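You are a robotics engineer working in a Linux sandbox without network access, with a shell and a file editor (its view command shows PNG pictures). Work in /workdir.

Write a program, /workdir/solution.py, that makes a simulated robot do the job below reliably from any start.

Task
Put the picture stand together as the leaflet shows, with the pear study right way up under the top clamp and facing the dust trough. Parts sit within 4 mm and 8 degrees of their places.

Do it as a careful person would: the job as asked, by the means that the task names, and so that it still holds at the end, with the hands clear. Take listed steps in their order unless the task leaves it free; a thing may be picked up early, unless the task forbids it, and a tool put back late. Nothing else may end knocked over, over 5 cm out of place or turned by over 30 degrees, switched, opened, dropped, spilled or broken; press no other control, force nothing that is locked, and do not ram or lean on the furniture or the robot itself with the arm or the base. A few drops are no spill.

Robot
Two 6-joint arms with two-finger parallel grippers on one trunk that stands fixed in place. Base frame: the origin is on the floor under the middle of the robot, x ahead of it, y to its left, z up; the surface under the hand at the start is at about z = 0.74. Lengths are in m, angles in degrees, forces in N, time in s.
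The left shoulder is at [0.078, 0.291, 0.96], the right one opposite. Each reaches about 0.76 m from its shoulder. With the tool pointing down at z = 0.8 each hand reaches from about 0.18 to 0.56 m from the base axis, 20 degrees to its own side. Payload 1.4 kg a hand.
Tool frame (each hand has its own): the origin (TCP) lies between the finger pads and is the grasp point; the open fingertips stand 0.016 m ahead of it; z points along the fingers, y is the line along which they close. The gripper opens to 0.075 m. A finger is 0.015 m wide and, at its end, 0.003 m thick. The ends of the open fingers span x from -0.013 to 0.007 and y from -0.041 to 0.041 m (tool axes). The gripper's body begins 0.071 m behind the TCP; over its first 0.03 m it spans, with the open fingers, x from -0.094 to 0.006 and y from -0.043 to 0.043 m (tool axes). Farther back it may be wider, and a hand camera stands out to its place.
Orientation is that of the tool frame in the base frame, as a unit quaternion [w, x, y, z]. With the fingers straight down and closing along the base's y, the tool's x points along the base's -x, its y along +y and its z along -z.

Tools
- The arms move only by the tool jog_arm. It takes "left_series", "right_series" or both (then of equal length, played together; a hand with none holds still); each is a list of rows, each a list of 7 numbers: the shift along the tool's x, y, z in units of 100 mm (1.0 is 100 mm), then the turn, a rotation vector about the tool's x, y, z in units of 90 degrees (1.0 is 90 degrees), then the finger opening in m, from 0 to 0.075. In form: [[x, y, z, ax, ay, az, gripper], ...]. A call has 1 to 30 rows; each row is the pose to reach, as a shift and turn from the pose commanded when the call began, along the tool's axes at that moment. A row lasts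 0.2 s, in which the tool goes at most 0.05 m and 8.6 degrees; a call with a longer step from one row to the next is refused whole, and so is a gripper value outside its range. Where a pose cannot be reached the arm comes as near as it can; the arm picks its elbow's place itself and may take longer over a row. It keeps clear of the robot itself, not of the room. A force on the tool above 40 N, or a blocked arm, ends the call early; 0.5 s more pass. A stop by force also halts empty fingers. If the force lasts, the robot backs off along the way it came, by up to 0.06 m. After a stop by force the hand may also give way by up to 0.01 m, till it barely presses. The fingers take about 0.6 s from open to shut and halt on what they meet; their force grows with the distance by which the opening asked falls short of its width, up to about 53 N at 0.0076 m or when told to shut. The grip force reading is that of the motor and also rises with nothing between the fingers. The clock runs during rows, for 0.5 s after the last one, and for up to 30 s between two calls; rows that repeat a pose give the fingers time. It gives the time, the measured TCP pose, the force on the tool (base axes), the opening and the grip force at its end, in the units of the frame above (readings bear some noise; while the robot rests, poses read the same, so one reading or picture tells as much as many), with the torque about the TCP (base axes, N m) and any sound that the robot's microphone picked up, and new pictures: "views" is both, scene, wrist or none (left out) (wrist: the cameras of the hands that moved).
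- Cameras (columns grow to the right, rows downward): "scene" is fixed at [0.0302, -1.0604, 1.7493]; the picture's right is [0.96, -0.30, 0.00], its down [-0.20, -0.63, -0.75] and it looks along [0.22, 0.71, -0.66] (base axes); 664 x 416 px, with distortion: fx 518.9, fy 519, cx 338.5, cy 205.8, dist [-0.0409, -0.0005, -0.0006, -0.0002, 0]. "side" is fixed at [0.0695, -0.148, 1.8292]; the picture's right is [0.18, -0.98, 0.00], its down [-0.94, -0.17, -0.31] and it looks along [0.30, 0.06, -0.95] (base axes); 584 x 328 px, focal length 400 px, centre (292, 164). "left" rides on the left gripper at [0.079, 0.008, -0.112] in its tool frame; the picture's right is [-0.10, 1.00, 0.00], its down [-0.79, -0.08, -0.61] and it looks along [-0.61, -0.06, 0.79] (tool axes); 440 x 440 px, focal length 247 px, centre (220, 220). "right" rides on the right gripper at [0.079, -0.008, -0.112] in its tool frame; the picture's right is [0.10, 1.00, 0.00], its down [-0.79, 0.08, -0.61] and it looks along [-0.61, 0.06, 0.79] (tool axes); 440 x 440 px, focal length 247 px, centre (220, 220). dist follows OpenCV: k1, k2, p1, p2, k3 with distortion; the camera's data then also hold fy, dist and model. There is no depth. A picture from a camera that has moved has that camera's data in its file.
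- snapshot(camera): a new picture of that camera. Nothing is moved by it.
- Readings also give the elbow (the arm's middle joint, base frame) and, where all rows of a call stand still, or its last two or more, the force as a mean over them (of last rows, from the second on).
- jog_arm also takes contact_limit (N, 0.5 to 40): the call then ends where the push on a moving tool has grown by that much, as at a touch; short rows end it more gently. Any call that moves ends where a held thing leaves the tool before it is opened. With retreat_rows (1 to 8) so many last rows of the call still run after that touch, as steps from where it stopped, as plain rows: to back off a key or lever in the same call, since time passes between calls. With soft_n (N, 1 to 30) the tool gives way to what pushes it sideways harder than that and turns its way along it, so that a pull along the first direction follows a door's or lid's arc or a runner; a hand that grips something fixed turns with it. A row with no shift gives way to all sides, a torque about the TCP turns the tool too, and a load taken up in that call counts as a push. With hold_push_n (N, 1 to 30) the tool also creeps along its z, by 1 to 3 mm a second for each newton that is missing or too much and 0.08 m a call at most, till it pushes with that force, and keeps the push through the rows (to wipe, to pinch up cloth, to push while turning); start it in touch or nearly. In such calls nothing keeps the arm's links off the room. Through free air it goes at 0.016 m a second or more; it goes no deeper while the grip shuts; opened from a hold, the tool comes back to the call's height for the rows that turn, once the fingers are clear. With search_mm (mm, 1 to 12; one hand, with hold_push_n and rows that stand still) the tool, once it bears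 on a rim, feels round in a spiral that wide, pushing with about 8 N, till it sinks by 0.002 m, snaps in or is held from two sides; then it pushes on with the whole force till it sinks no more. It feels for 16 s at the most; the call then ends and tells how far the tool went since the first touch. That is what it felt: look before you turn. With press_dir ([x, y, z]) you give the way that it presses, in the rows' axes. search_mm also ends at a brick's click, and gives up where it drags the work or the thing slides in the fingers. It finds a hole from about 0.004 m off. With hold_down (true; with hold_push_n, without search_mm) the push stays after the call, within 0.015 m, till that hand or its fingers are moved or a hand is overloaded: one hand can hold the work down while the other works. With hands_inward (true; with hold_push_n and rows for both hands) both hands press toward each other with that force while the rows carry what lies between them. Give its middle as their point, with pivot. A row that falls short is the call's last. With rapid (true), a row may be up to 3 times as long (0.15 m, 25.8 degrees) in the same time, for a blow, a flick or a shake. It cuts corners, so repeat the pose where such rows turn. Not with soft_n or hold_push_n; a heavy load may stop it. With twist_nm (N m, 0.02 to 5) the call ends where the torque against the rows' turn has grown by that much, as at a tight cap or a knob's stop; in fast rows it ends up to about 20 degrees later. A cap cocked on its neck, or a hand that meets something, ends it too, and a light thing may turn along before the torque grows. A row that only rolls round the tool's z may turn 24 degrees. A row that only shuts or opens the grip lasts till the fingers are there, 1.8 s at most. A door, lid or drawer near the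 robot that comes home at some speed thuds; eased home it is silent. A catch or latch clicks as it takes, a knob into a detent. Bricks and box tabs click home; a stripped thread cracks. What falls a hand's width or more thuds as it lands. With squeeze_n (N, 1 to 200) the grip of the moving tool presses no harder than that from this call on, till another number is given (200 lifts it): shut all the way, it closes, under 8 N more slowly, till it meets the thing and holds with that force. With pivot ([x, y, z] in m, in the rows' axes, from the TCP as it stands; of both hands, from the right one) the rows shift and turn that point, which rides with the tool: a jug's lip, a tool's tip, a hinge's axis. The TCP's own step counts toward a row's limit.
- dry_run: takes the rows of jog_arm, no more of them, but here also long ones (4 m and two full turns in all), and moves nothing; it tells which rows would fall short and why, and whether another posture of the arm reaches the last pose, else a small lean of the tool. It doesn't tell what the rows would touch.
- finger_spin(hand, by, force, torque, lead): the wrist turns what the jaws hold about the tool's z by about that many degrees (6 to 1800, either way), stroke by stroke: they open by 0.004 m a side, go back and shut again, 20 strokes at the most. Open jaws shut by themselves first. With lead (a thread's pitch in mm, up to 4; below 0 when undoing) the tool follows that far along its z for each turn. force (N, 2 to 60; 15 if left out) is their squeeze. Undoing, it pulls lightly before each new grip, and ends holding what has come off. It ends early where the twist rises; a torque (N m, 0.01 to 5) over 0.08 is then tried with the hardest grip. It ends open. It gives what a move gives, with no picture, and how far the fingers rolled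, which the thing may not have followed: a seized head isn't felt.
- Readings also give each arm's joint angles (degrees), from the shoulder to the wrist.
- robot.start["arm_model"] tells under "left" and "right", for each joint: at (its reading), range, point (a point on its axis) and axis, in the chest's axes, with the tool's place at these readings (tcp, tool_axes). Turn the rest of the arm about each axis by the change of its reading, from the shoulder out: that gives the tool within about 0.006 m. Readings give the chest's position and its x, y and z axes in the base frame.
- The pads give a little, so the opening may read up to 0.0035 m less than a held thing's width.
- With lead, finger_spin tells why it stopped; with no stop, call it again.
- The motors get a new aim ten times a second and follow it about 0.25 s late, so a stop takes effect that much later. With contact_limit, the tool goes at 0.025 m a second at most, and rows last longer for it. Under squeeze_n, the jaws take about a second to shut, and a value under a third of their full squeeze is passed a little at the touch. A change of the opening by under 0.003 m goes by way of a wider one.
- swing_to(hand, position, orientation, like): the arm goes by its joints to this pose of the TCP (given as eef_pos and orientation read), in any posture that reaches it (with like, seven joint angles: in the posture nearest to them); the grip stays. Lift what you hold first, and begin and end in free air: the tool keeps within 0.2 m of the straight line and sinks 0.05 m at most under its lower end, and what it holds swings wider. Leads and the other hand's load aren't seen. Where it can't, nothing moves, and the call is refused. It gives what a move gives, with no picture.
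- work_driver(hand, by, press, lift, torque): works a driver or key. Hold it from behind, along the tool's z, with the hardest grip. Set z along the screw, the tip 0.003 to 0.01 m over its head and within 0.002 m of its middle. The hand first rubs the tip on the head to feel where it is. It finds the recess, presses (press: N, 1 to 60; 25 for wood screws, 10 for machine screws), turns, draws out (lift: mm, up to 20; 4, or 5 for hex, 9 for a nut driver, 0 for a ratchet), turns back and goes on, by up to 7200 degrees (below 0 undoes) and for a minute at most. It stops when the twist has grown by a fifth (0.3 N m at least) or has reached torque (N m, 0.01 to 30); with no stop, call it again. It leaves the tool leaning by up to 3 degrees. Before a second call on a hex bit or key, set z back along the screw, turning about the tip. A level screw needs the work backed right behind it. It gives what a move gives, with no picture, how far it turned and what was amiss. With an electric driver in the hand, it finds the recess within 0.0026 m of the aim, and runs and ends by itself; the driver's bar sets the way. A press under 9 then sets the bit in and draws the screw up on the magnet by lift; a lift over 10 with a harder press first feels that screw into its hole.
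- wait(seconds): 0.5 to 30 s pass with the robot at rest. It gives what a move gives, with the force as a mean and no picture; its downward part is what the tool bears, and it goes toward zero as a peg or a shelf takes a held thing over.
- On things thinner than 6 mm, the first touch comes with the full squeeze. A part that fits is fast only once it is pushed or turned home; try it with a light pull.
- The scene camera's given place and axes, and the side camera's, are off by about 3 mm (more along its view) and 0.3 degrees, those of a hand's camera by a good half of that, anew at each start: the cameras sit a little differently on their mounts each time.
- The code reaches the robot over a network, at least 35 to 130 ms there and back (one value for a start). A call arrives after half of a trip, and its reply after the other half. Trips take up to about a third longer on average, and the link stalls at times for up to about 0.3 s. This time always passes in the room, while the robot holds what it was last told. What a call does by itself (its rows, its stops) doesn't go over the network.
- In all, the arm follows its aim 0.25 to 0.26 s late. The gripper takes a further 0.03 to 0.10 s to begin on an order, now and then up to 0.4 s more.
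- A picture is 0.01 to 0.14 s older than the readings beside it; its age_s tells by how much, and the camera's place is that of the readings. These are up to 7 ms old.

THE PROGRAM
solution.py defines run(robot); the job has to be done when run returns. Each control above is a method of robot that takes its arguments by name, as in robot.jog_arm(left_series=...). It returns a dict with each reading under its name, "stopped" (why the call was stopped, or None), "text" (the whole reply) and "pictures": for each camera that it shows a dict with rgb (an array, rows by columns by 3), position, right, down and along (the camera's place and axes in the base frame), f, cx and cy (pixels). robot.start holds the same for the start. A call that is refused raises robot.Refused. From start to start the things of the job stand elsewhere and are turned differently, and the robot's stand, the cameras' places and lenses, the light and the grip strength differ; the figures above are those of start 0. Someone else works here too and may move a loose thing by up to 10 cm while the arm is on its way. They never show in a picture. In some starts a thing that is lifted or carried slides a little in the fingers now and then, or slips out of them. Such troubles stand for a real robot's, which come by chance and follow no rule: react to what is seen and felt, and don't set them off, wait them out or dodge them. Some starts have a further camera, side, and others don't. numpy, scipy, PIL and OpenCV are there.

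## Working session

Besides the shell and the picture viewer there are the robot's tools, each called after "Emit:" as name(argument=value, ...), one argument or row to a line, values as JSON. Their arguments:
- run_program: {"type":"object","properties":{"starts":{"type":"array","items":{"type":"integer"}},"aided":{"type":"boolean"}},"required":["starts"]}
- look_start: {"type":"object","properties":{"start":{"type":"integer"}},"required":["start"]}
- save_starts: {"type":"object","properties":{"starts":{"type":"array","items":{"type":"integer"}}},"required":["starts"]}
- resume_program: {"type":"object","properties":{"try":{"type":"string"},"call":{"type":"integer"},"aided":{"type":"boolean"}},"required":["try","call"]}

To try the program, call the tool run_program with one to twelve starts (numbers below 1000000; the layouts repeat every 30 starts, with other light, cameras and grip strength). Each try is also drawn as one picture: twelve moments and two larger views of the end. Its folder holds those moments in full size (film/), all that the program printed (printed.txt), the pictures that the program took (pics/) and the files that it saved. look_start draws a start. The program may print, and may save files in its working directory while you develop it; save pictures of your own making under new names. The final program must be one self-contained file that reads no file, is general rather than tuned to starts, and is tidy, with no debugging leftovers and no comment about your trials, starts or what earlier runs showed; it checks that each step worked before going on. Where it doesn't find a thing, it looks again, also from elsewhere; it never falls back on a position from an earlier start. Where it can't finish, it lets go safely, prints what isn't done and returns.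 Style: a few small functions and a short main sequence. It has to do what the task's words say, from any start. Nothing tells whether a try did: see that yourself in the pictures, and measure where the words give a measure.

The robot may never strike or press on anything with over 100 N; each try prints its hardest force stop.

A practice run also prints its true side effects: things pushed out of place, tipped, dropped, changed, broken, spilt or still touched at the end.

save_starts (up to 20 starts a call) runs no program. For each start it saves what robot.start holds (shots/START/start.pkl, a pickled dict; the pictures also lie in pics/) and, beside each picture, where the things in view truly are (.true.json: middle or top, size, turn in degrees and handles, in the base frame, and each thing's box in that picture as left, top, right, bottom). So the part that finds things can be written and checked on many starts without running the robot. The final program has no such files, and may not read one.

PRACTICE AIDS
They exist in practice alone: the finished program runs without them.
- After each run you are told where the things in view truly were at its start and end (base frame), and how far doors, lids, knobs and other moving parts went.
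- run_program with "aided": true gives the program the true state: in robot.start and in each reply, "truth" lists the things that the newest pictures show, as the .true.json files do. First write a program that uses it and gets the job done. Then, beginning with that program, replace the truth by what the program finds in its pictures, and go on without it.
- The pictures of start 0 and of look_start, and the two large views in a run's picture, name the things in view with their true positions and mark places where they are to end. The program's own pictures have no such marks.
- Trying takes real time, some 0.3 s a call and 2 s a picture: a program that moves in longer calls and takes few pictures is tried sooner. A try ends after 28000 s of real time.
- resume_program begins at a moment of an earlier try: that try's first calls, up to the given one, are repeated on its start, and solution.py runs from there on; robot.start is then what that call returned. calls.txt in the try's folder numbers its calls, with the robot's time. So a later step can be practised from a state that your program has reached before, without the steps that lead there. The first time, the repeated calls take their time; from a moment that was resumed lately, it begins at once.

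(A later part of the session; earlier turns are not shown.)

```bash
cd /workdir && cat src/p4*.py src/p6*.py
```

```text
# ---------------------------------------------------------------- seeing

SPOTS = np.mgrid[0.14:0.82:4 * MM, -0.76:0.6:4 * MM, BOARD_TOP + 0.02:1][..., 0].transpose(1, 2, 0)
HEADINGS = turn(Z, np.arange(0, 180, 5))


def lookup(image, uv, *layer):
    index = np.clip(uv + 0.5, 0, np.array(image.shape[:-3:-1]) - 1).astype(int)
    return image[(*layer, index[..., 1], index[..., 0])]


def open_field(eye, arms):
    """The pixels of a camera that no arm covers."""
    field = eye.field()
    for centres, radii in (arm.bulk() for arm in arms if arm is not eye):
        for centre, radius in zip(apply(inv(eye.camera), centres), radii):
            if centre[2] > 0.4 * norm(centre):
                cv2.circle(field, eye.pixels(centre).astype(int).tolist(), int(radius / centre[2] * eye.focal), 0, -1)
    return cv2.erode(field, np.ones((9, 9), np.uint8), borderValue=0) > 0


def edge_layers(rgb):
    """The strength of a picture's edges, from 0 to 127, in each of twelve directions."""
    smooth = cv2.GaussianBlur(rgb, (0, 0), 0.7)
    dx, dy = cv2.Sobel(smooth, -1, 1, 0) / 8, cv2.Sobel(smooth, -1, 0, 1) / 8
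    cosine, sine = (dx * dx - dy * dy).sum(-1), (2 * dx * dy).sum(-1)
    contrast = np.sqrt(np.hypot(cosine, sine)) / (smooth.mean(-1) + 40)
    strength, angle = 127 * np.clip((contrast - 0.015) / (contrast + 0.04), 0, 1), np.arctan2(sine, cosine)
    return np.array([np.uint8(strength * np.exp(4 * np.cos(angle - k * np.pi / 6) - 4) + 0.5) for k in range(12)])


def blurred(layers, blur):
    """Edge layers spread over some pixels, less what all directions have in common."""
    disc = cv2.getStructuringElement(cv2.MORPH_ELLIPSE, (blur | 1, blur | 1))
    layers = np.int8([cv2.GaussianBlur(cv2.dilate(layer, disc), (0, 0), blur / 2) for layer in layers])
    return layers - np.int8(layers.mean(0) + 0.5)


class View:
    """A picture from a camera, taken where it is now."""

    def __init__(self, eye, arms, picture):
        self.eye, self.field, self.ignored = eye, open_field(eye, arms), []
        self.rgb = picture["rgb"].astype(np.float32)
        if "dist" in picture:
            lens = np.c_[np.eye(3, 2) * eye.focal, np.r_[eye.centre, 1]]
            self.rgb = cv2.undistort(self.rgb, lens, np.array(picture["dist"], float))
        self.edges = {0: edge_layers(self.rgb) * self.field}

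    def pixels(self, points):
        """Where points of the world show in the picture."""
        return self.eye.pixels(apply(inv(self.eye.camera), points))

    def agreement(self, poses, points, along, blur):
        """How well edge points lie on like-running edges, for each of their poses in the world."""
        if blur not in self.edges:
            self.edges[blur] = blurred(self.edges[0], blur) * self.field
        poses = (inv(self.eye.camera) @ poses).astype(np.float32)
        points, along = apply(poses, points.astype(np.float32)), rotate(poses, along.astype(np.float32))
        run = along[..., :2] * points[..., 2:] - points[..., :2] * along[..., 2:]
        layer = np.round(np.arctan2(run[..., 0], -run[..., 1]) * 12 / np.pi).astype(int) % 12
        return lookup(self.edges[blur], self.eye.pixels(points), layer) / 127

    def outline(self, thing, things):
        """The thing's edge points that should show, and their directions, in the world."""
        shape, pose, camera = thing.shape, thing.pose, self.eye.camera
        points = apply(pose, shape.points + 0.2 * MM * shape.outward)
        uv, onward = self.pixels(np.array([points, points + rotate(pose, shape.along)]))
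        spaced, far_enough = norm(onward - uv) > 2.5 * ranks(len(uv)), norm(points - camera[:3, 3]) > 0.065
        shown = np.flatnonzero(lookup(self.field, uv) & spaced & far_enough)
        for other in things + [PEDESTAL]:
            shown = shown[~other.hides(camera[:3, 3], points[shown])]
        across = unit(np.cross(shape.points - (inv(pose) @ camera)[:3, 3], shape.along))
        inset = shape.bevels * np.abs((across * shape.outward).sum(1) ** 2 - 1) / 2
        return apply(pose, shape.points - inset[:, None] * shape.outward)[shown], rotate(pose, shape.along[shown])

    def without(self, things):
        """The same view with the things' edges blanked out."""
        view, field = copy(self), self.field.astype(np.uint8)
        for points, along in (self.outline(thing, things) for thing in things):
            ends = self.pixels(np.stack([points - 0.7 * along, points + 0.7 * along], 1))
            cv2.polylines(field, list(ends.round().astype(np.int32)), False, 0, 3)
        view.field, view.edges = field > 0, {0: self.edges[0] * field}
        return view

    def face_colours(self, study):
        """Rows of height, red, green and blue for spots that show on the study's front."""
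        spots = np.mgrid[-2.5:-2, -80:81:4, -48:49:4].reshape(3, -1).T * MM
        uv = self.pixels(apply(study.pose, spots))
        facing = unit(spots - (inv(study.pose) @ self.eye.camera)[:3, 3])[:, 0] > 0.2
        return np.c_[spots[:, 2], lookup(self.rgb.transpose(2, 0, 1), uv, slice(3)).T][lookup(self.field, uv) & facing]

    def open_spots(self, things):
        """Which spots over the table show, and in front of none of the things."""
        eye, uv = self.eye.camera[:3, 3], self.pixels(SPOTS)
        ground = eye + (SPOTS - eye) * (eye[2] - BOARD_TOP - MM) / (eye[2] - SPOTS[..., 2:])
        return lookup(self.field, uv) & ~np.any([thing.hides(eye, ground) for thing in things + [PEDESTAL]], 0)

    def misses(self, points, along, reach):
        """Per edge point: pixels to the nearest edge, its weight, and pixels per m of motion."""
        camera = self.eye.camera
        points, along = apply(inv(camera), points), rotate(inv(camera), along)
        run = unit(along[:, :2] * points[:, 2:] - points[:, :2] * along[:, 2:])
        across, steps = run[:, ::-1] * [-1, 1], np.arange(-reach - 1, reach + 1.1, 0.5)
        line = self.eye.pixels(points)[:, None] + steps[:, None] * across[:, None]
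        colours = sum(cv2.remap(self.rgb, (line + k * run[:, None]).astype(np.float32), None, cv2.INTER_CUBIC)
                      for k in (-1, 0, 1)) / 3
        light = colours[:, 1:-1].mean(-1) + 40
        change = light ** 0.7 * norm(colours[:, 2:] - colours[:, :-2])  # light bleeds over into the dark
        before, here, after = change[:, :-2], change[:, 1:-1], change[:, 2:]
        peak = (here >= before) & (here > after) & lookup(self.field, line[:, 2:-2])
        contrast = peak * here / light[:, 1:-1] ** 1.7
        offsets = steps[2:-2] + 0.25 * peak * (before - after) / np.minimum(before - 2 * here + after, -1e-6)
        best = np.arange(len(points)), (contrast / (contrast + 0.15) * np.exp(-(offsets / reach) ** 2)).argmax(1)
        weight = np.clip((contrast[best] - 0.025) / 0.06, 0, 1) / (1 + (3 * offsets[best] / reach) ** 2)
        slope = np.c_[across, -(across * points[:, :2]).sum(1) / points[:, 2]] * self.eye.focal / points[:, 2:]
        return offsets[best], weight, rotate(camera, slope)


def search(score, doubt, blurs, count=500):
    """Narrows a random cloud of small motions down to the one that scores best."""
    root, kept, width = np.linalg.cholesky(doubt), np.zeros((1, 6)), 1.3
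    for blur in blurs:
        a, b, c = kept[RANDOM.integers(len(kept), size=(3, count))]
        cloud = np.vstack([kept, a + 0.5 * (b - c) + width * RANDOM.normal(size=(count, 6))]).clip(-4, 4)
        merit = score(twist(cloud @ root.T), blur) - 0.002 * (cloud ** 2).sum(1)
        kept, width = cloud[np.argsort(-merit)[:25]], width * 0.45
    return root @ kept[0]


def ranks(count):
    """Numbers from 0 to 1 by which a row of points can be thinned out evenly."""
    return np.arange(count) * 0.618034 % 1


def thinned(points, along, count):
    some = np.argsort((ranks(len(points)) + RANDOM.random()) % 1)[:count]
    return points[some], along[some]


def align_eye(view, things, landmarks):
    """Roughly corrects a camera's pose, so that things at known places fit its picture."""
    eye, outlines = view.eye, [view.outline(thing, things) for thing in landmarks]
    points, along = thinned(*map(np.vstack, zip(*outlines)), 200)
    doubt, tool = eye.pose_doubt(), eye.pose
    blurs, count = ((14, 10, 8, 6, 4, 2, 2), 1500) if doubt[3:, 3:].trace() > (1.5 * DEG) ** 2 else ((4, 2, 2), 200)
    if len(points) > 60:
        eye.nudge(search(lambda moves, blur: view.agreement(tool @ inv(tool @ moves), points, along, blur).mean(-1),
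                         doubt, blurs, count))


def align_thing(views, things, thing, slack):
    """Roughly corrects a thing's pose, within its slack."""
    outlines = [(view, *thinned(*view.outline(thing, things), 120)) for view in views]
    outlines, pivot = [outline for outline in outlines if len(outline[1]) > 20], thing.pivot

    def score(moves, blur):
        moves = pivot @ moves @ inv(pivot)
        return np.mean([view.agreement(moves, *edges, blur).mean(-1) for view, *edges in outlines], 0)

    if outlines:
        thing.nudge(search(score, np.diag(slack ** 2), (8, 6, 4, 2, 2, 0)))


def refine(views, things, priors, fitted=None):
    """Fits hands and things, each drawn to a prior pose as far as its doubt says; gives the doubts left."""
    slots = {node: slice(6 * k, 6 * k + 6) for k, node in enumerate(priors)}
    moved = np.hstack([untwist(inv(node.pivot) @ node.pose @ inv(pose) @ node.pivot)
                       for node, (pose, _) in priors.items()])
    prior = inv(block_diag(*(doubt for _, doubt in priors.values())))
    outlines = [(view, thing, inv(thing.pose), *view.outline(thing, things))
                for view in views for thing in fitted or things if thing not in view.ignored]
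    for reach in (4, 3, 2.5, 2, 1.5, 1.5):
        normal, pull = prior.copy(), -prior @ moved
        for view, thing, undo, points, along in (outline for outline in outlines if len(outline[3])):
            points, along = apply(thing.pose @ undo, points), rotate(thing.pose @ undo, along)
            offsets, weight, slope = view.misses(points, along, reach)
            J = np.zeros((len(points), len(moved)))
            for node, sign in [(view.eye, -1)] + [(node, 1) for node in thing.chain()]:
                if node in slots:
                    lever, way = apply(inv(node.pivot), points), rotate(inv(node.pivot), slope)
                    J[:, slots[node]] += sign * np.c_[way, np.cross(lever, way)]
            normal += J.T @ (J * weight[:, None])
            pull += J.T @ (weight * offsets)
        step = np.linalg.solve(normal, pull)
        moved += step
        for node, slot in slots.items():
            node.nudge(step[slot])
    return {node: inv(normal)[slot, slot] for node, slot in slots.items()}


def edge_weights(views, things, subjects):
    """For each of the subjects' edge points that should show: how well a picture bears it out, and its direction."""
    outlines = [(view, *view.outline(thing, things)) for view in views for thing in subjects]
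    rows = np.vstack([np.c_[view.misses(points, along, 2.5)[1], unit(along)]
                      for view, points, along in outlines if len(points)] + [np.zeros((15, 4))])
    return rows[:, 0], rows[:, 1:]


def support(views, things, subjects):
    return edge_weights(views, things, subjects)[0].mean()


def presence(views, things, subjects):
    """Like support, but for the direction of edges that fares worst: a bar may have moved along itself."""
    weights, along = edge_weights(views, things, subjects)
    runs = rotate(inv(subjects[0].pose), along) ** 2
    return min(weights.mean(), *(weights @ runs + 6) / (runs.sum(0) + 10))


def match(views, things, thing, guess, slack):
    """Fits a thing from a guess; gives how much of its outline then shows, what share, and its pose."""
    thing.put(guess, thing.parent)
    align_thing(views, things, thing, slack)
    refine(views, things, {thing: (guess, np.diag(slack ** 2))}, [thing])
    weights = edge_weights(views, things, [thing])[0]
    return (weights - 0.45).sum(), weights.mean(), thing.pose


def distinct(poses, count):
    """The first few poses that are neither alike nor alike but for half a turn."""
    found = []
    while len(poses) and len(found) < count:
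        found.append(poses[0])
        distance, angle = apart(poses[0], poses)
        poses = poses[(distance > 0.06) | (np.abs(angle - 90) < 70)]
    return found


def likeliest(view, poses, points, along):
    """The poses, best first, in which edge points agree best with a picture."""
    for sample, kept in ((80, 8000), (400, 4000)):
        edges = thinned(points, along, sample)
        merit = np.hstack([view.agreement(some, *edges, 4).mean(-1) for some in np.array_split(poses, 40)])
        poses = poses[np.argsort(-merit)[:kept]]
    return poses


def stray_edges(views, things):
    """For each heading, a map of the level edges that none of the things accounts for."""
    seen = np.array([view.open_spots(things) for view in views])
    return [np.float32(sum(seen * [view.agreement(np.eye(4), SPOTS, along, 4) for view in views]) / (sum(seen) + 1))
            for along in HEADINGS[:, None, :3, 1]]


def sightings(edges, corners):
    """Likely places and headings on the table for a box with these corners: all four sides must show."""
    half, merits = np.ptp(corners, axis=0) / 2, []
    for k, heading in enumerate(HEADINGS):
        around, sides = rotate(inv(heading), SPOTS[:75, :75] - SPOTS[37, 37]), []
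        for axis, sign in product((0, 1), (-1, 1)):
            side = (np.abs(around) < half + 2 * MM).all(-1) & (sign * around[..., axis] > half[axis] - 2 * MM)
            sides.append(cv2.filter2D(edges[k - axis * len(edges) // 2], -1, side / side.sum(),
                                      borderType=cv2.BORDER_CONSTANT))
        merits.append(np.mean(sides, 0) + np.min(sides, 0))
    merits = np.array(merits)
    best = np.flatnonzero(merits >= np.percentile(merits, 99))
    heading, row, column = np.unravel_index(best[np.argsort(-merits.flat[best])], merits.shape)
    return distinct(shift(SPOTS[row, column]) @ HEADINGS[heading], 5)


def dropped(shape, pose, things):
    """The pose in which a shape would come to lie on the things if it were let fall from this one."""
    body = rotate(pose, shape.body())
    levels = np.arange(TABLE_TOP, TABLE_TOP + 0.07, 2 * MM)[:, None]
    columns = (body + pose[:3, 3]) * (X + Y) + levels[..., None] * Z
    ground = np.max([np.where(thing.distance(columns) < 0.9 * MM, levels, TABLE_TOP) for thing in things], (0, 1))
    rise = np.c_[np.ones(len(body)), body[:, 1], -body[:, 0]]
    height, *tilt = linprog(rise.mean(0), -rise, body[:, 2] - ground, bounds=[(0, 1), (-0.5, 0.5), (-0.5, 0.5)]).x
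    return twist(np.r_[pose[:2, 3], height, tilt, 0]) @ shift(-pose[:3, 3]) @ pose


def match_lying(views, things, thing, rest, spot, roll=None):
    """Fits a thing that lies at a spot either way round: as it would come to rest, or else rolled by an angle."""
    guesses = spot @ shift(RANDOM.normal(0, [2 * MM, 6 * MM, 0])) @ turn(Y, roll or 0) @ turn(Z, [0, 180]) @ rest
    if roll is None:
        guesses = [dropped(thing.shape, guess, things) for guess in guesses]
    twin, slack = copy(thing), spread(*np.abs([(4, 6, 1.2), (0.8, 3, 2)] @ rest[:3, :3]))
    score, _, pose = max((match(views, things + [twin], twin, guess, slack) for guess in guesses), key=first)
    return score, thing, rest, pose @ inv(rest)


def tumbled(views, shape, place):
    """The likeliest pose of a shape that has fallen near a place and may lean on anything."""
    sizes = np.ptp(shape.bounds, axis=0)
    poses = shape.laid(RANDOM.normal(np.r_[place, 0 * Z], spread((30, 30, 0), (20, 20, 0)), (8000, 6)))
    for blur in (10, 8, 6, 4, 4, 2, 2):
        lowest = shape.lowest(poses)
        poses = slide(Z, np.clip(lowest, TABLE_TOP, BOARD_TOP) - lowest) @ poses
        edges = thinned(shape.points, shape.along, 400 // blur)
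        best = poses[np.argsort(-sum(view.agreement(poses, *edges, blur).mean(-1) for view in views))[:10 * blur]]
        steps = RANDOM.normal(0, blur * spread(0.3 + 12 * sizes, 0.3 + 12 * sizes), (15, len(best), 6))
        poses = np.vstack(best @ twist(steps * np.linspace(0, 1, 15)[:, None, None]))
    return best[0]


def picture_turn(height, red, green, blue):
    """The half turn, if any, that puts the yellow-green pears in front and the light cloth below them."""
    if min((height > 0.02).sum(), (height < -0.02).sum()) < 120:
        return None
    yellow, light = (green - blue) / (green + blue + 10), red + green + blue
    log("picture", len(height), round(np.ptp(np.percentile(yellow, [30, 95])), 2), round(np.corrcoef(height, light)[0, 1], 2))  # DEV
    if np.ptp(np.percentile(yellow, [30, 95])) < 0.12:
        return turn(Z, 180)
    return turn(X, 180) if np.corrcoef(height, light)[0, 1] > 0 else None


# ---------------------------------------------------------------- finding things

FAINT, SEEN, SURE = 0.35, 0.43, 0.5  # shares of a thing's edges that the pictures bear out
AT_REST, IN_SOCKET, LEVEL = spread(0.3, 0.5), spread(0.4, (1, 1, 0.5)), spread(0.3, (0.01, 0.01, 0.5))
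NEAR = [spread(1, 1), spread(2.5, 1.5)]
IN_HAND = [spread((slip, 1, slip), (0.3, slip, 0.3)) for slip in (1.5, 3, 3, 7, 7)] + [spread((5, 1, 3), (4, 3, 0.3))]


class Watcher(Planner):
    """Keeps the poses of hands and things up to date with the cameras."""

    def __init__(self, robot):
        super().__init__(robot)
        self.robot, self.scene = robot, Eye("scene", robot.start["pictures"]["scene"])

    def travel(self, arm, q):
        if np.abs(q - arm.q).max() > 1.5:
            arm.follow(self.route(arm, q))

    def park(self):
        """Takes the empty hands out of the way; one may have to wait for the other."""
        empty = [arm for arm in self.arms if arm.grip]
        for arm in empty[:-1]:
            with suppress(Trouble):
                self.travel(arm, PARKED)
        for arm in empty[::-1]:
            self.travel(arm, PARKED)

    def photograph(self, eyes):
        reply = self.robot.wait(seconds=0.5)
        for arm in self.arms:
            arm.read(reply)
        return [View(eye, self.arms, self.robot.snapshot(camera=eye.name)["pictures"][eye.name]) for eye in eyes]

    def orient(self, view, unsure=None):
        """Finds a camera's pose from the things at rest; ignores them if they do not show clearly."""
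        eye, things, start = view.eye, self.things, view.eye.pose
        landmarks, results = [thing for thing in things if not thing.held and unsure not in thing.chain()], []
        while len(results) < 4 and not any(share > 0.68 for share, _ in results):
            align_eye(view, things, landmarks)
            refine([view], things, {eye: (start, eye.pose_doubt())}, landmarks)
            results.append((support([view], things, landmarks), eye.pose))
            eye.pose = start
        share, eye.pose = max(results, key=first)
        log("orient", eye.name, np.round([r[0] for r in results], 2), untwist(inv(start) @ eye.pose) / spread(1, 1))  # DEV
        if share < SURE:
            eye.pose, view.ignored = start, landmarks

    def expected(self):
        """Poses and doubts before a look: the foot lies flat on the board and the parts stay where they are."""
        flat = self.board.pose @ twist(untwist(self.foot.local) * [1, 1, 1, 0, 0, 1])
        priors = {self.foot: (flat, np.diag(LEVEL ** 2))}
        for part in self.things[2:]:
            seated = self.seated(part)
            slack = IN_SOCKET if seated and part.shape is UPRIGHT else AT_REST
            priors[part] = self.seat(part, part.pose) if seated else part.pose, np.diag(slack ** 2)
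        return priors

    def look(self, eyes, subject=None, slacks=NEAR, guesses=()):
        """Takes pictures and fits the hands' poses to them, and a subject's within one of its slacks."""
        views, things = self.photograph(eyes), self.things
        priors = {eye: (eye.pose, eye.pose_doubt()) for eye in eyes}
        for view in views:
            self.orient(view, subject)
        priors.update(self.expected())
        if subject:
            starts = [(subject.pose, slack) for slack in slacks] + [(guess, IN_HAND[3]) for guess in guesses]
            fits = [(*match(views, things, subject, guess, slack), slack, guess) for guess, slack in starts]
            *_, pose, slack, guess = max(fits, key=lambda fit: fit[0] - 2 * fit[3][0] / MM)
            log("match", [(int(f[0]), round(float(f[1]), 2)) for f in fits])  # DEV
            subject.put(pose, subject.parent)
            priors[subject] = guess, np.diag(slack ** 2)
        places = {part: part.local for part in self.parts if part is not subject and not self.seated(part)}
        for node, doubt in refine(views, things, priors).items():
            if node in self.arms:
                node.learn(node.q, node.pose, doubt)
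            elif node in places:
                node.local = places[node]
        for view in views:
            view.eye, view.edges = copy(view.eye), {0: view.edges[0]}
        keep(self, views, subject)  # DEV
        return views

    def spot_board(self):
        """Tries to find the board, and all that has its place on it, in the scene camera."""
        self.board.put(np.eye(4))
        tops = [(apply(thing.pose, thing.shape.points[top]), thing.shape.along[top])
                for thing in (self.board, self.foot) for top in [thing.shape.outward[:, 2] > 0]]
        poses = twist(RANDOM.uniform([0.3, -0.45, BOARD_TOP, 0, 0, -0.4], [0.6, 0.3, BOARD_TOP, 0, 0, 0.4], (60000, 6)))
        views, slack, results = self.photograph([self.scene]), spread((10, 10, 0.01), (0.001, 0.001, 2)), []
        guesses = distinct(likeliest(views[0], poses, *map(np.vstack, zip(*tops))), 5)
        for _ in range(12):
            self.board.put(guesses.pop() if guesses else max(results, key=first)[1] @ twist(RANDOM.normal(0, slack)))
            for _ in range(3):
                refine(views, self.things, {self.board: (self.board.pose, np.diag(slack ** 2))})
            results.append((support(views, self.things, self.things), self.board.pose))
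        share, self.board.local = max(results, key=first)
        log("board", np.round([r[0] for r in results], 2), untwist(self.board.pose) / spread(1, 1))  # DEV
        return share > 0.6

    def survey(self):
        for posture in (PARKED, AHEAD) * 2:
            if self.spot_board():
                return self.find()
            for arm in self.arms:
                arm.follow(np.linspace(arm.q, posture, 20))
        raise Trouble("the work board is not to be seen")

    def overview(self, place=None):
        """Pictures of one place or of the whole work place: two from each free hand and one from the scene camera."""
        patch, views = np.array(list(product(np.linspace(-0.18, 0.18, 6), np.linspace(-0.18, 0.18, 7), [0.03]))), []
        for arm, y in product([arm for arm in self.arms if arm.grip], (0.15, 0.3)):
            with suppress(Trouble):
                if not views or views[-1].eye.name != arm.name:
                    self.park()
                    arm.set_grip(WIDE_OPEN)
                if place is None:
                    points = apply(self.board.pose, patch - 0.05 * X - arm.sign * y * Y)
                else:
                    points = 0.7 * patch + RANDOM.normal(place, [0.04, 0.04, 0])
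                self.travel(arm, self.vantage(arm, [points], steepness=0.7))
                views += self.look([arm])
        return views + self.look([self.scene])

    def accept(self, views, known, thing, pose):
        """Places a thing if the pictures bear the pose out; plain shapes are easily mimicked and must show well."""
        twin = copy(thing)
        twin.put(pose)
        weights = edge_weights(views, known + [twin], [twin])[0]
        evidence = (weights - 0.45).sum() * presence(views, known + [twin], [twin])
        log("identify", thing.name, [("", int((weights - 0.45).sum()), round(float(weights.mean()), 2)), int(evidence)], untwist(pose) / spread(1, 1))  # DEV
        if evidence < 32 or weights.mean() < (0.55 if len(thing.shape.boxes) > 1 else 0.72):
            return None
        thing.put(pose, self.board)
        return thing

    def identify(self, views, doubted, any_way_up, guesses=lambda views: []):
        """Places the one of the doubted things that fits the pictures best, if any does, and gives it."""
        known = [thing for thing in self.things if set(doubted).isdisjoint(thing.chain())]
        options = [(thing, rest @ shift(-thing.shape.bounds.mean(0)))
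                   for thing in doubted for rest in thing.shape.rests[:None if any_way_up else 1]]
        views = [view.without(known) for view in views]
        edges = stray_edges(views, [thing for thing in known if thing.shape is STUDY] + self.scenery)
        fits = [match_lying(views, known, thing, rest, spot)
                for thing, rest in options for spot in sightings(edges, rotate(rest, thing.shape.corners))]
        fits += [match_lying(views, known, *options[0], pose @ inv(options[0][1]), 0) for pose in guesses(views)]
        for option in options * 3:
            fits.append(match_lying(views, known, *option, max(fits, key=first)[-1]))
        for roll in (0, 180, -25, 25, 0):
            fits.append(match_lying(views, known, *max(fits, key=first)[1:], roll))
        _, thing, rest, spot = max(fits, key=first)
        return self.accept(views, known, thing, spot @ rest)

    def seek(self, part):
        """Looks for a part around where it was lost; it may lie or lean anyhow, or be in its seat."""
        def guesses(views):
            places = RANDOM.normal(part.lost_at, 0.07, (25, 3))
            return [self.foot.pose @ part.seats[0]] + [tumbled(views, part.shape, place) for place in places]

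        if self.identify(self.overview(part.lost_at), [part], True, guesses) and self.over_seat(part):
            part.put(part.pose, self.foot)

    def find(self):
        """Looks the work place over until the places of the foot and of all parts are known."""
        loose = [self.foot] + [part for part in self.parts if part.parent in (None, self.board) and not part.racked]
        for attempt in range(3):
            for part in self.parts:
                if part.local is None and part.lost_at is not None:
                    self.seek(part)
            views = self.overview()
            shares = {thing: 0 if thing.local is None else presence(views, self.things, [thing]) for thing in loose}
            log("presence", [(t.name[-6:], round(float(s), 2)) for t, s in shares.items() if s])  # DEV
            doubted = [thing for thing in shares if shares[thing] < SURE]
            while doubted and (found := self.identify(views, doubted, any_way_up=attempt > 0)):
                doubted.remove(found)
            keep(self, views)  # DEV
            missing = [thing for thing in doubted if shares[thing] < FAINT]
            if not missing:
                return
        raise Trouble(f"the {missing[0].name} is not to be seen")
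```

```bash
cd /workdir && cat src/p5*.py
```

```text
# ---------------------------------------------------------------- the parts and how to hold them

PAD, FINGER_ROOM, HOVER, LIFT = 0.007, 0.018, 0.01, 0.05
FINGERTIP = np.array([0.0005, 0, 0.016])
STAND_OFF, CLEAR = slide(Z, [-0.04, -0.025])
PARKED, AHEAD = np.array([-60.0, 0, 95, 80, 90, 0]), np.array([0.0, -10, 95, 80, 90, 0])
HANDOVER_COST = 4


class Part(Thing):
    """A loose thing, with its seat on the foot and the ways in which a hand can hold it.

    tips: the points that meet the stand first; depth: how far it goes down from there;
    slant, aside: its turn about x and y (degrees) and its shift along them as it meets the stand;
    holds: a closing axis, the values of x, y and z at which the pads may lie, and a penalty;
    slides: how far it may slide down alone; rack: what it stands in at first, and where. Lengths in mm.
    """

    def __init__(self, name, shape, weight, seat, depth, tips, slant, aside, holds, symmetry=1, slides=0, rack=()):
        super().__init__(name, shape, *rack)
        self.seats = shift(np.array(seat) * MM) @ turn(Z, np.arange(symmetry) * 360 / symmetry)
        self.depth, self.tips, self.slides = depth * MM, np.array(tips) * MM, slides * MM
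        self.slant, self.aside = np.r_[0 * Z, slant, 0] * DEG, np.r_[aside, 0] * MM
        self.toe = self.tips[-1] if slant[0] else self.tips.mean(0)
        self.weight, self.threaded, self.grasp, self.lost_at = weight, shape in (LEDGE, CLAMP), None, None
        squares = {"x": turn(Z, -90), "y": np.eye(4), "z": turn(X, 90)}
        tilts = (turn(Y, np.arange(0, 360, 15))[:, None] @ turn(Z, [0, 180]) @ slide(Z, -PAD)).reshape(-1, 4, 4)
        pads, penalties = zip(*((shift(np.array(spot) * MM) @ squares[axis], penalty)
                                for axis, *values, penalty in holds for spot in product(*values)))
        grasps = np.vstack([pad @ tilts for pad in pads])
        clear = self.clears(grasps, self.width(grasps) + FINGER_ROOM) & self.clears(grasps @ STAND_OFF, 0)
        self.grasps, self.penalties = grasps[clear], np.repeat(penalties, len(tilts))[clear]

    @property
    def racked(self):
        return self.shape in (UPRIGHT, STUDY) and self.grasp is None

    def lose(self):
        self.lost_at = np.r_[apply(self.pose, self.shape.bounds).mean(0)[:2], BOARD_TOP]
        self.put(None)

    def clears(self, tools, opening, gap=4 * MM):
        balls = hand_balls(opening)
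        return (box_distance(self.shape.boxes, apply(tools, balls[..., :3])) - balls[..., 3]).min(-1) > gap

    def aslant(self, shares=1):
        return shift(self.toe) @ twist(np.multiply.outer(shares, self.slant)) @ shift(-self.toe)

    def tipped(self, degrees):
        return shift(self.toe) @ turn(Y, degrees) @ shift(-self.toe)

    def hovering(self, seat):
        return slide(Z, self.depth + 3 * HOVER) @ seat @ self.tipped(-6)

    def lifted(self, lean):
        return slide(Z, LIFT * (1 + abs(lean) / 20)) @ self.pose @ self.aslant()

    def choose(self, grasp):
        """Notes that a grasp is being tried, so that later plans prefer other ones."""
        distance, angle = apart(grasp, self.grasps)
        self.penalties = self.penalties + 2 * np.exp(-(distance / 0.05) ** 2 - (angle / 40) ** 2)
        return grasp

    def width(self, grasps):
        """How much of the part lies between the pads."""
        points = np.array(list(product([0], np.arange(-0.026, 0.026, 0.5 * MM), (PAD, PAD + 2 * MM))))
        return 2 * np.abs(points[:, 1] * (box_distance(self.shape.boxes, apply(grasps, points)) < 0.1 * MM)).max(-1)

    def gripped(self, arm, grasp, lean=0):
        return -2 * MM < arm.opening - self.width(grasp) < (3 + abs(lean) / 6) * MM

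    def square(self, lean=0):
        """Takes the held part to lie flat between the pads, if it is still there."""
        if not self.gripped(self.parent, self.grasp, lean):
            raise Trouble(f"the {self.name} has left the fingers")
        self.local = twist(untwist(self.local @ self.grasp) * [1, 0, 1, 0, 1, 0]) @ inv(self.grasp)

    def slid(self):
        """The poses to which the held part may have slid down between the pads."""
        across = self.parent.pose[:3, 1]
        poses = slide(np.cross(across, np.cross(across, Z)), np.arange(0, 0.2, 0.012)) @ self.pose
        return poses[box_distance(self.shape.boxes, (inv(poses) @ self.parent.pose)[:, :3, 3]) < 0.012]

    def hooks(self):
        """Tool poses, in the part's frame, with the shut fingertips down beside it or in one of its hollows."""
        up, shape = self.pose[2, :3], self.shape
        depth = min(6 * MM, np.ptp(shape.corners @ up) / 2)
        tips = (shape.points + 9 * MM * (shape.outward - up) - depth * up)[shape.outward @ up > 0.7]
        turns = random_poses(0, 0, 100000)
        turns = turns[turns[:, :3, 2] @ up < -0.7]
        tools = shift(RANDOM.choice(tips, len(turns))) @ turns @ shift(-FINGERTIP)
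        return np.vstack([some[self.clears(some, 0, MM) & self.clears(some @ slide(Z, -6 * MM), 0, MM)]
                          for some in np.array_split(tools, 10)])

    def shoved(self, tool, way):
        """The pose into which fingertips would shove the lying part."""
        tip = (tool @ shift(FINGERTIP))[:3, 3]
        lever = (tip - self.pose[:3, 3]) * (X + Y)
        return twist(np.r_[tip + way, np.cross(lever, way) / (lever @ lever + 0.055 ** 2)]) @ shift(-tip) @ self.pose

    def holding_costs(self):
        return self.penalties + 10 * norm((self.grasps @ slide(Z, PAD))[:, :3, 3] - self.shape.bounds.mean(0))


def stand_parts(board):
    """The parts in the leaflet's order."""
    along, heights, rarely = (-95, -65, -35, 0, 35, 65, 95), (-10, 25, 55, 85, 115, 145, 178), 15
    uprights = [Part(f"{side} upright", UPRIGHT, 0.45, (30, y, 52), 36, [(0, 0, -30)], (-4, 4), (-3, -3),
                     [("x", [0], [0], heights, 0), ("x", [0], (-5, 5), heights, rarely),
                      ("y", [0], [0], heights, 0), ("y", (-5, 5), [0], heights, rarely)],
                     symmetry=4, rack=(board, (105, rack, 34)))
                for side, y, rack in (("right", -85, 220), ("left", 85, 310))]
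    return uprights + [
        Part("ledge", LEDGE, 1.5, (21, 0, 68), 184, [(9, -85, -10), (9, 85, -10)], (0, -6), (-3, 0),
             [("x", [0], along, (-7, 2, 7), 0), ("x", [0], along, (-11, 11), 4), ("z", (-20, 20), along, [0], 0)],
             slides=77),
        Part("dust trough", TROUGH, 1.1, (-38, 0, 27), 6, [(0, -90, -11), (0, 90, -11)], (-1, 2), (-3, -3),
             [("x", (-18.5, 0, 18.5), (-75, -35, 0, 35, 75), [8], 0), ("y", [0], (-88.5, 88.5), [8], 0),
              ("x", [0], (-75, 0, 75), [-8], 0), ("z", (-18.5, 18.5), (-75, 0, 75), [0], 0)], symmetry=2),
        Part("pear study", STUDY, 1.2, (8, 0, 135), 8, [(0, -90, -65), (0, 90, -65)], (-2.5, -2), (0, -9),
             [("x", [0], (-75, -45, -20, 0, 20, 45, 75), (-50, -25, 0, 25, 43, 51), 0),
              ("x", [0], (-88, 88), range(-50, 51, 25), rarely), ("x", [0], range(-75, 76, 25), (-63, 63), rarely)],
             rack=(board, (80, -265, 69))),
        Part("top clamp", CLAMP, 1.3, (21, 0, 200), 42, [(9, -85, 0), (9, 85, 0)], (0, -6), (-3, 0),
             [("x", [0], along, (2, 7, 12), 0), ("x", [0], along, (-1, 15), 4),
              ("z", (-20, 20), (-100, -70, 70, 100), [7], 0)])]


def leaning(degrees):
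    """A hand's turn about its fingertips that raises one finger and lowers the other."""
    return slide(Z, 0.022) @ turn(X, degrees) @ slide(Z, -0.022)


def retreats(arm, tools):
    """Where a hand that has let go at these poses backs away to; it leans if its joints need that."""
    poses = tools[:, None] @ STAND_OFF @ leaning([0, -5, 5, -10, 10, -15, 15])
    return poses[np.arange(len(tools)), np.minimum(arm.reach(poses)[1], 3).argmax(1)]


# ---------------------------------------------------------------- planning

def strain(margin, gap):
    """The cost of coming near the arm's limits or near an obstacle."""
    return np.where((margin > 2) & (gap > MM), 6 / np.abs(margin) + 5 * MM / (np.abs(gap) + 1e-9), np.inf)


class Planner:
    """Knows where the arms and things are, and works out grasps, routes and vantage points."""

    def __init__(self, robot):
        self.arms = []
        self.arms += [Arm(robot, name, self.arms) for name in ("left", "right")]
        self.board = Thing("work board", BOARD)
        self.foot = Thing("foot", FOOT, self.board, (20, 0, 0))
        self.parts = stand_parts(self.board)
        leaflet = Thing("leaflet", LEAFLET, self.board, (160, 0, -10))
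        leaflet.local = leaflet.local @ turn(Y, 30)
        self.scenery = [leaflet, Thing("table", TABLE, at=0 * Z), Thing("trunk", TRUNK, at=0 * Z)]
        self.meetings = random_poses([0.28, -0.1, 0.9], [0.42, 0.1, 1.08], 500)

    @property
    def things(self):
        return [self.board, self.foot] + [part for part in self.parts if part.local is not None]

    @property
    def stand(self):
        return [thing for thing in self.things if self.foot in thing.chain()]

    def other(self, arm):
        return self.arms[arm is self.arms[0]]

    def seat(self, part, pose):
        return min(self.foot.pose @ part.seats, key=lambda seat: apart(seat, pose)[1])

    def misfit(self, part):
        """Where the part's tips are, as seen from where they first meet the stand."""
        return apply(part.pose, part.tips) - apply(slide(Z, part.depth) @ self.seat(part, part.pose), part.tips)

    def over_seat(self, part):
        return norm(self.misfit(part)[:, :2]).max() < 0.02

    def entered(self, part):
        aside, sunk = norm(self.misfit(part)[:, :2]), -self.misfit(part)[:, 2]
        return aside.max() < 0.01 and sunk.mean() > min(0.45 * part.depth, 5 * MM) and sunk.min() > 0.4 * sunk.mean()

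    def seated(self, part):
        if part.parent is not self.foot:
            return False
        off, angle = self.misfit(part) + part.depth * Z, apart(self.seat(part, part.pose), part.pose)[1]
        level, upright = np.ptp(off[:, 2]) < 3.5 * MM, angle < (2.3 if part.shape is STUDY else 7.5)
        return norm(off.mean(0)) < 4 * MM and level and upright

    def balls(self, arm, q, opening=None, without=()):
        """Balls that fill an arm and what it holds."""
        centres, radii = arm_balls(arm.true_links(q), arm.opening if opening is None else opening)
        for part in self.parts:
            if part.parent is arm and part not in without:
                marks = (np.linspace(a, b, int((b - a) / 0.026) + 2) for a, b in part.shape.bounds.T)
                grid = np.array(list(product(*marks)))
                centres = np.concatenate([centres, apply(arm.true_links(q)[3] @ part.local, grid)], -2)
                radii = np.r_[radii, np.zeros(len(grid))]
        return centres, radii

    def clearance(self, arm, q, opening=None, without=(), beside=None, snug=1):
        """The least gap between an arm and all else; gaps at the fingertips count `snug` times."""
        (centres, radii), other = self.balls(arm, q, opening, without), self.other(arm)
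        opening, beside = arm.opening if opening is None else opening, other.q if beside is None else beside
        obstacles = [thing for thing in self.scenery + self.things if thing not in without and not thing.held]
        gaps = np.min([thing.distance(centres) for thing in obstacles], 0) - radii
        return np.min([(gaps * np.where(radii < 4 * MM, snug, 1)).min(-1),
                       ball_gap(centres, radii, *self.balls(other, beside, None, without)),
                       2 * leeway(arm.links(q), opening, other.links(beside))], 0)

    def rate(self, arm, part, poses, grasps, beside=PARKED, shut=False, leaving=False):
        """The cost, for each grasp, of taking or leaving a part in the first of some poses and of holding it in all."""
        tools = np.array([pose @ grasps for pose in poses])
        away = retreats(arm, tools[0]) if leaving else tools[0] @ STAND_OFF
        q, margin = arm.reach(np.array([away, tools[0], *tools]))
        margin, gap = np.minimum(margin[0] + 2, margin[1:].min(0)), np.zeros(len(grasps))
        if (fit := margin > 2).any():
            openings = part.width(grasps[fit]) + FINGER_ROOM * (np.arange(len(q)) < 2)[:, None]
            gap[fit] = self.clearance(arm, q[:, fit], 0 if shut else openings, [part], beside, snug=3).min(0)
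        return strain(margin, gap)

    def placing_costs(self, arm, part, grasps):
        """Costs by release pose and grasp, and those poses; some parts may slide the last bit."""
        costs, releases = [], []
        for seat, short in product(self.foot.pose @ part.seats, np.arange(0, part.slides + MM, 7 * MM)):
            poses = [*slide(Z, np.linspace(short, part.depth - 4 * MM, 4)) @ seat,
                     slide(Z, part.depth + HOVER) @ seat @ part.aslant(), part.hovering(seat)]
            costs.append(self.rate(arm, part, poses, grasps, leaving=True) + 50 * short)
            releases.append(poses[0])
        awkward = 15 * norm(grasps[:, None, :3, 3] - part.tips).max(1) + 20 * np.abs(grasps[:, 2, 1])
        return np.array(costs) + awkward, releases

    def meeting_margins(self, arm, grasps):
        return np.vstack([arm.reach(some[:, None] @ grasps)[1] for some in np.split(self.meetings, 10)])

    @staticmethod
    def hand_gaps(part, grasps, grasp):
        """The gaps between hands at each of the grasps and a hand at the one grasp."""
        ones, other = (hand_balls(part.width(g) + FINGER_ROOM) for g in (grasps, grasp))
        return ball_gap(apply(grasps, ones[..., :3]), other[:, 3], apply(grasp, other[:, :3]), other[:, 3])

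    def onward_costs(self, arm, part, grasps):
        """What it takes to seat a part from each grasp, by way of the other hand if need be."""
        costs = np.minimum(self.placing_costs(arm, part, grasps)[0].min(0), 4 * HANDOVER_COST)
        theirs = self.placing_costs(self.other(arm), part, part.grasps)[0].min(0) + part.penalties + HANDOVER_COST
        useful = [k for k in np.argsort(theirs)[:25] if theirs[k] < costs.min() + 3]
        mine = self.meeting_margins(arm, grasps) > 8 if useful else None
        for k in useful:
            meet = (mine & (self.meeting_margins(self.other(arm), part.grasps[k]) > 8)).sum(0) > 2
            apart_enough = self.hand_gaps(part, grasps, part.grasps[k]) > 0.016
            costs = np.where(meet & apart_enough, np.minimum(costs, theirs[k]), costs)
        return costs

    def plan_pick(self, part):
        """The best arm, grasp and lean with which to take a part up, if there are any."""
        options = [(np.inf,)]
        leans = [4] if part.racked else [10, 20, 28, 36] if part.shape is STUDY else [6, 12]
        for lean, arm in product([0, *np.outer(leans, [-1, 1]).flat], self.arms):
            costs = self.rate(arm, part, [part.pose, part.lifted(lean)], part.grasps @ leaning(lean))
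            costs += part.holding_costs() + lean ** 2 / 16
            hopeful = costs < min(options, key=first)[0]
            if lean and hopeful.any():
                grasps = part.grasps[hopeful]
                hopeful[hopeful] = part.clears(grasps @ leaning(lean), part.width(grasps) + FINGER_ROOM, 0)
            if hopeful.any():
                costs = costs[hopeful] + self.onward_costs(arm, part, part.grasps[hopeful])
                options.append((costs.min(), arm, part.grasps[hopeful][costs.argmin()], lean))
        if len(options) > 1: log("approach", *(lambda c, a, g, l: (round(float(c), 1), a.name, describe(g), "lean", l))(*min(options, key=first)))  # DEV
        return min(options, key=first)[1:]

    def plan_drag(self, part):
        """For a part that no hand can take: an arm whose shut fingers can shove it, and their first and last pose."""
        start, others, hooks = part.pose, [thing for thing in self.things if thing is not part], part.hooks()
        for length, heading, arm in product((0.045, 0.08), turn(Z, np.arange(0, 360, 45))[:, :3, 0], self.arms):
            head_on = inv(start) @ shift(0.016 * rotate(turn(Z, [-45, 45]), heading)) @ start
            tools, pull = hooks[~part.clears(head_on[:, None] @ hooks, 0, 0).any(0)], slide(heading, length)
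            costs = self.rate(arm, part, [start, pull @ start], tools, shut=True) + 20 * (start @ tools)[:, 2, 2]
            if costs.min(initial=np.inf) == np.inf:
                continue
            tool = start @ tools[costs.argmin()]
            part.put(dropped(part.shape, part.shoved(tool, (length - 5 * MM) * heading), others), self.board)
            x, _, z = part.pose[:3, 3]
            helps = z < start[2, 3] + 3 * MM and x > min(start[0, 3], 0.26) and self.plan_pick(part)
            log("drag", arm.name, describe(tools[costs.argmin()]), round(costs.min(), 1), pull[:3, 3] / MM, untwist(inv(start) @ part.pose) / spread(1, 1), bool(helps))  # DEV
            part.put(start, self.board)
            if helps:
                return arm, tool, pull @ tool
        raise Trouble(f"no hand can take the {part.name}")

    def plan_handover(self, part):
        """Where a held part is to meet the other hand, and that hand's grasp."""
        giver, taker, held = part.parent, self.other(part.parent), inv(part.local)
        gaps = self.hand_gaps(part, part.grasps, held)
        grasps, gaps, holding = (values[gaps > 0.01] for values in (part.grasps, gaps, part.holding_costs()))
        q, margin = giver.reach(self.meetings @ held)
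        away = giver.reach(retreats(giver, self.meetings @ held))[0]
        room, room_away = self.clearance(giver, np.array([q, away]), beside=PARKED)
        giving = strain(margin, np.minimum(room - 0.02, room_away))
        costs = giving[:, None] + self.onward_costs(taker, part, grasps) + holding
        rough = costs + strain(self.meeting_margins(taker, grasps), gaps)
        options = []
        for k in np.argsort(rough.min(1))[:40]:
            some = np.argsort(rough[k])[:20]
            rated = costs[k, some] + self.rate(taker, part, [self.meetings[k]], grasps[some], q[k])
            options.append((rated.min(), self.meetings[k], grasps[some[rated.argmin()]]))
        cost, meeting, grasp = min(options, key=first)
        if cost == np.inf:
            raise Trouble(f"the hands cannot pass the {part.name}")
        log("plan_handover", part.name, round(cost, 1), describe(grasp))  # DEV
        return meeting, part.choose(grasp)

    def path_costs(self, arm, paths):
        """For paths with the same ends: their costs, and the share of the wanted room that they lack at worst."""
        steps = norm(np.diff(apply(arm.links(paths)[3], HAND_BALLS[[6, -1], :3]), axis=1)).max(-1)
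        gone, gaps = np.c_[np.zeros(len(paths)), steps.cumsum(1)], self.clearance(arm, paths)
        from_start, from_end = gaps[0, 0] + 0.12 * gone, gaps[0, -1] + 0.12 * (gone[:, -1:] - gone)
        wanted = np.minimum(np.minimum(from_start, from_end), 0.03) - 2 * MM
        missing = np.maximum(wanted - gaps, 0)
        lacks = (missing / (np.maximum(wanted, 0) + 4 * MM)).max(1)
        return 5 * lacks + gone[:, -1] + 10 * missing.mean(1), lacks

    def route(self, arm, goal):
        """Joint angles along a clear way to the goal, by two waypoints that are bred from random ones."""
        def curves(vias, count):
            t = (1 - np.cos(np.linspace(0, np.pi, count)))[:, None] / 2
            return (1 - t) ** 3 * arm.q + 3 * t * (1 - t) * ((1 - t) * vias[:, :1] + t * vias[:, 1:]) + t ** 3 * goal

        ends = np.array([arm.q, goal])
        kept = np.array([np.linspace(arm.q, goal, 4)[1:3], ends])
        for generation, width in enumerate((1, 30, 20, 10) + (50, 35, 25, 15, 5) * 3):
            vias = kept[RANDOM.integers(len(kept), size=40 if generation else 1)]
            turned = vias + width * RANDOM.random((1, 2, 1)) * RANDOM.normal(size=vias.shape)
            shifts = shift(5 * MM * width * RANDOM.normal(size=(len(vias), 2, 3)))
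            vias = np.vstack([kept, turned, arm.solve(shifts @ arm.links(vias if width < 30 else ends)[3])[0]])
            vias = np.clip(vias, arm.limits[0] + [0, 0, 24, 2, 14, 2], arm.limits[1] - [0, 0, 10, 2, 14, 2])
            costs, lacks = self.path_costs(arm, curves(vias, 36))
            kept, lack = vias[np.argsort(costs)[:5]], lacks[costs.argmin()]
            if lack <= 0.02 * generation:
                break
        if lack > 0.2: log("route", arm.name, lack, generation)  # DEV
        if lack > 0.5:
            raise Trouble(f"the {arm.name} arm finds no clear way")
        span = np.abs(np.diff(curves(kept, 36)[0], axis=0)).max(1).sum()
        return curves(kept, int(span / 5) + 3)[0, 1:]

    def sharpness(self, arm, q, points, steepness=-1):
        """How well the hand's camera would place a group of points, as an information matrix."""
        cameras = arm.true_links(q)[3] @ arm.mount
        eyes = cameras[:, None, :3, 3]
        rays, ranges = unit(points - eyes), norm(points - eyes)
        seen = lookup(open_field(arm, []), arm.pixels(apply(inv(cameras), points))) & (rays[..., 2] < -steepness)
        for thing in self.things + [PEDESTAL]:
            seen &= ~thing.hides(eyes, points)
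        centres, radii = self.other(arm).bulk()
        depths = rays @ np.swapaxes(centres - eyes, 1, 2)
        crossed = norm(centres - eyes)[:, None] ** 2 - depths ** 2 < (radii + 4 * MM) ** 2
        seen &= ~(crossed & (depths > 0) & (depths < ranges[..., None] + 0.05)).any(-1)
        weights = seen * seen.mean(1, keepdims=True) ** 2 / np.maximum(ranges, 0.2) ** 2 / len(points)
        return weights.sum(1)[:, None, None] * np.eye(3) - np.einsum("np,npi,npj->nij", weights, rays, rays)

    def vantage(self, arm, groups, sweep=(), steepness=0.25):
        """Joint angles from which a hand sees groups of points best, clear of the other arm's sweep."""
        count, other = int(5000 / (1 - steepness)), self.other(arm)
        aims = shift(np.vstack(groups).mean(0)) @ random_poses(-0.05, 0.05, count)
        aims = aims[aims[:, 2, 2] < -steepness]
        cameras = aims @ slide(Z, -RANDOM.uniform(0.18, 0.5, len(aims))) @ turn(X, -24)
        q, margin = arm.reach(cameras @ inv(arm.mount))
        q = np.vstack([arm.q, q[margin > 5][:700]])
        gaps = [self.clearance(arm, q)] + [ball_gap(*self.balls(arm, q), *self.balls(other, step)) for step in sweep]
        q = q[np.min(gaps, 0) > 0.04][:300]
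        if not len(q):
            raise Trouble(f"the {arm.name} hand finds no place to look from")
        merit = -0.006 * np.abs(q - arm.q).max(1)
        for points, weight in [(points, 1 / len(groups)) for points in groups] + [(edge_points([self.foot]), 0.3)]:
            known = 0.2 * np.eye(3) + 0.3 * bool(len(sweep)) * self.sharpness(other, other.q[None], points)
            merit += weight * np.linalg.slogdet(known + self.sharpness(arm, q, points, steepness))[1]
        return q[merit.argmax()]


def edge_points(things, near=None):
    """Some points just outside the things' edges: from all over, or those next to a place."""
    points = np.vstack([apply(thing.pose, thing.shape.points + MM * thing.shape.outward) for thing in things])
    if near is not None:
        points = points[np.argsort(norm(points - near))[:60]]
    return RANDOM.permutation(points)[:30]
```

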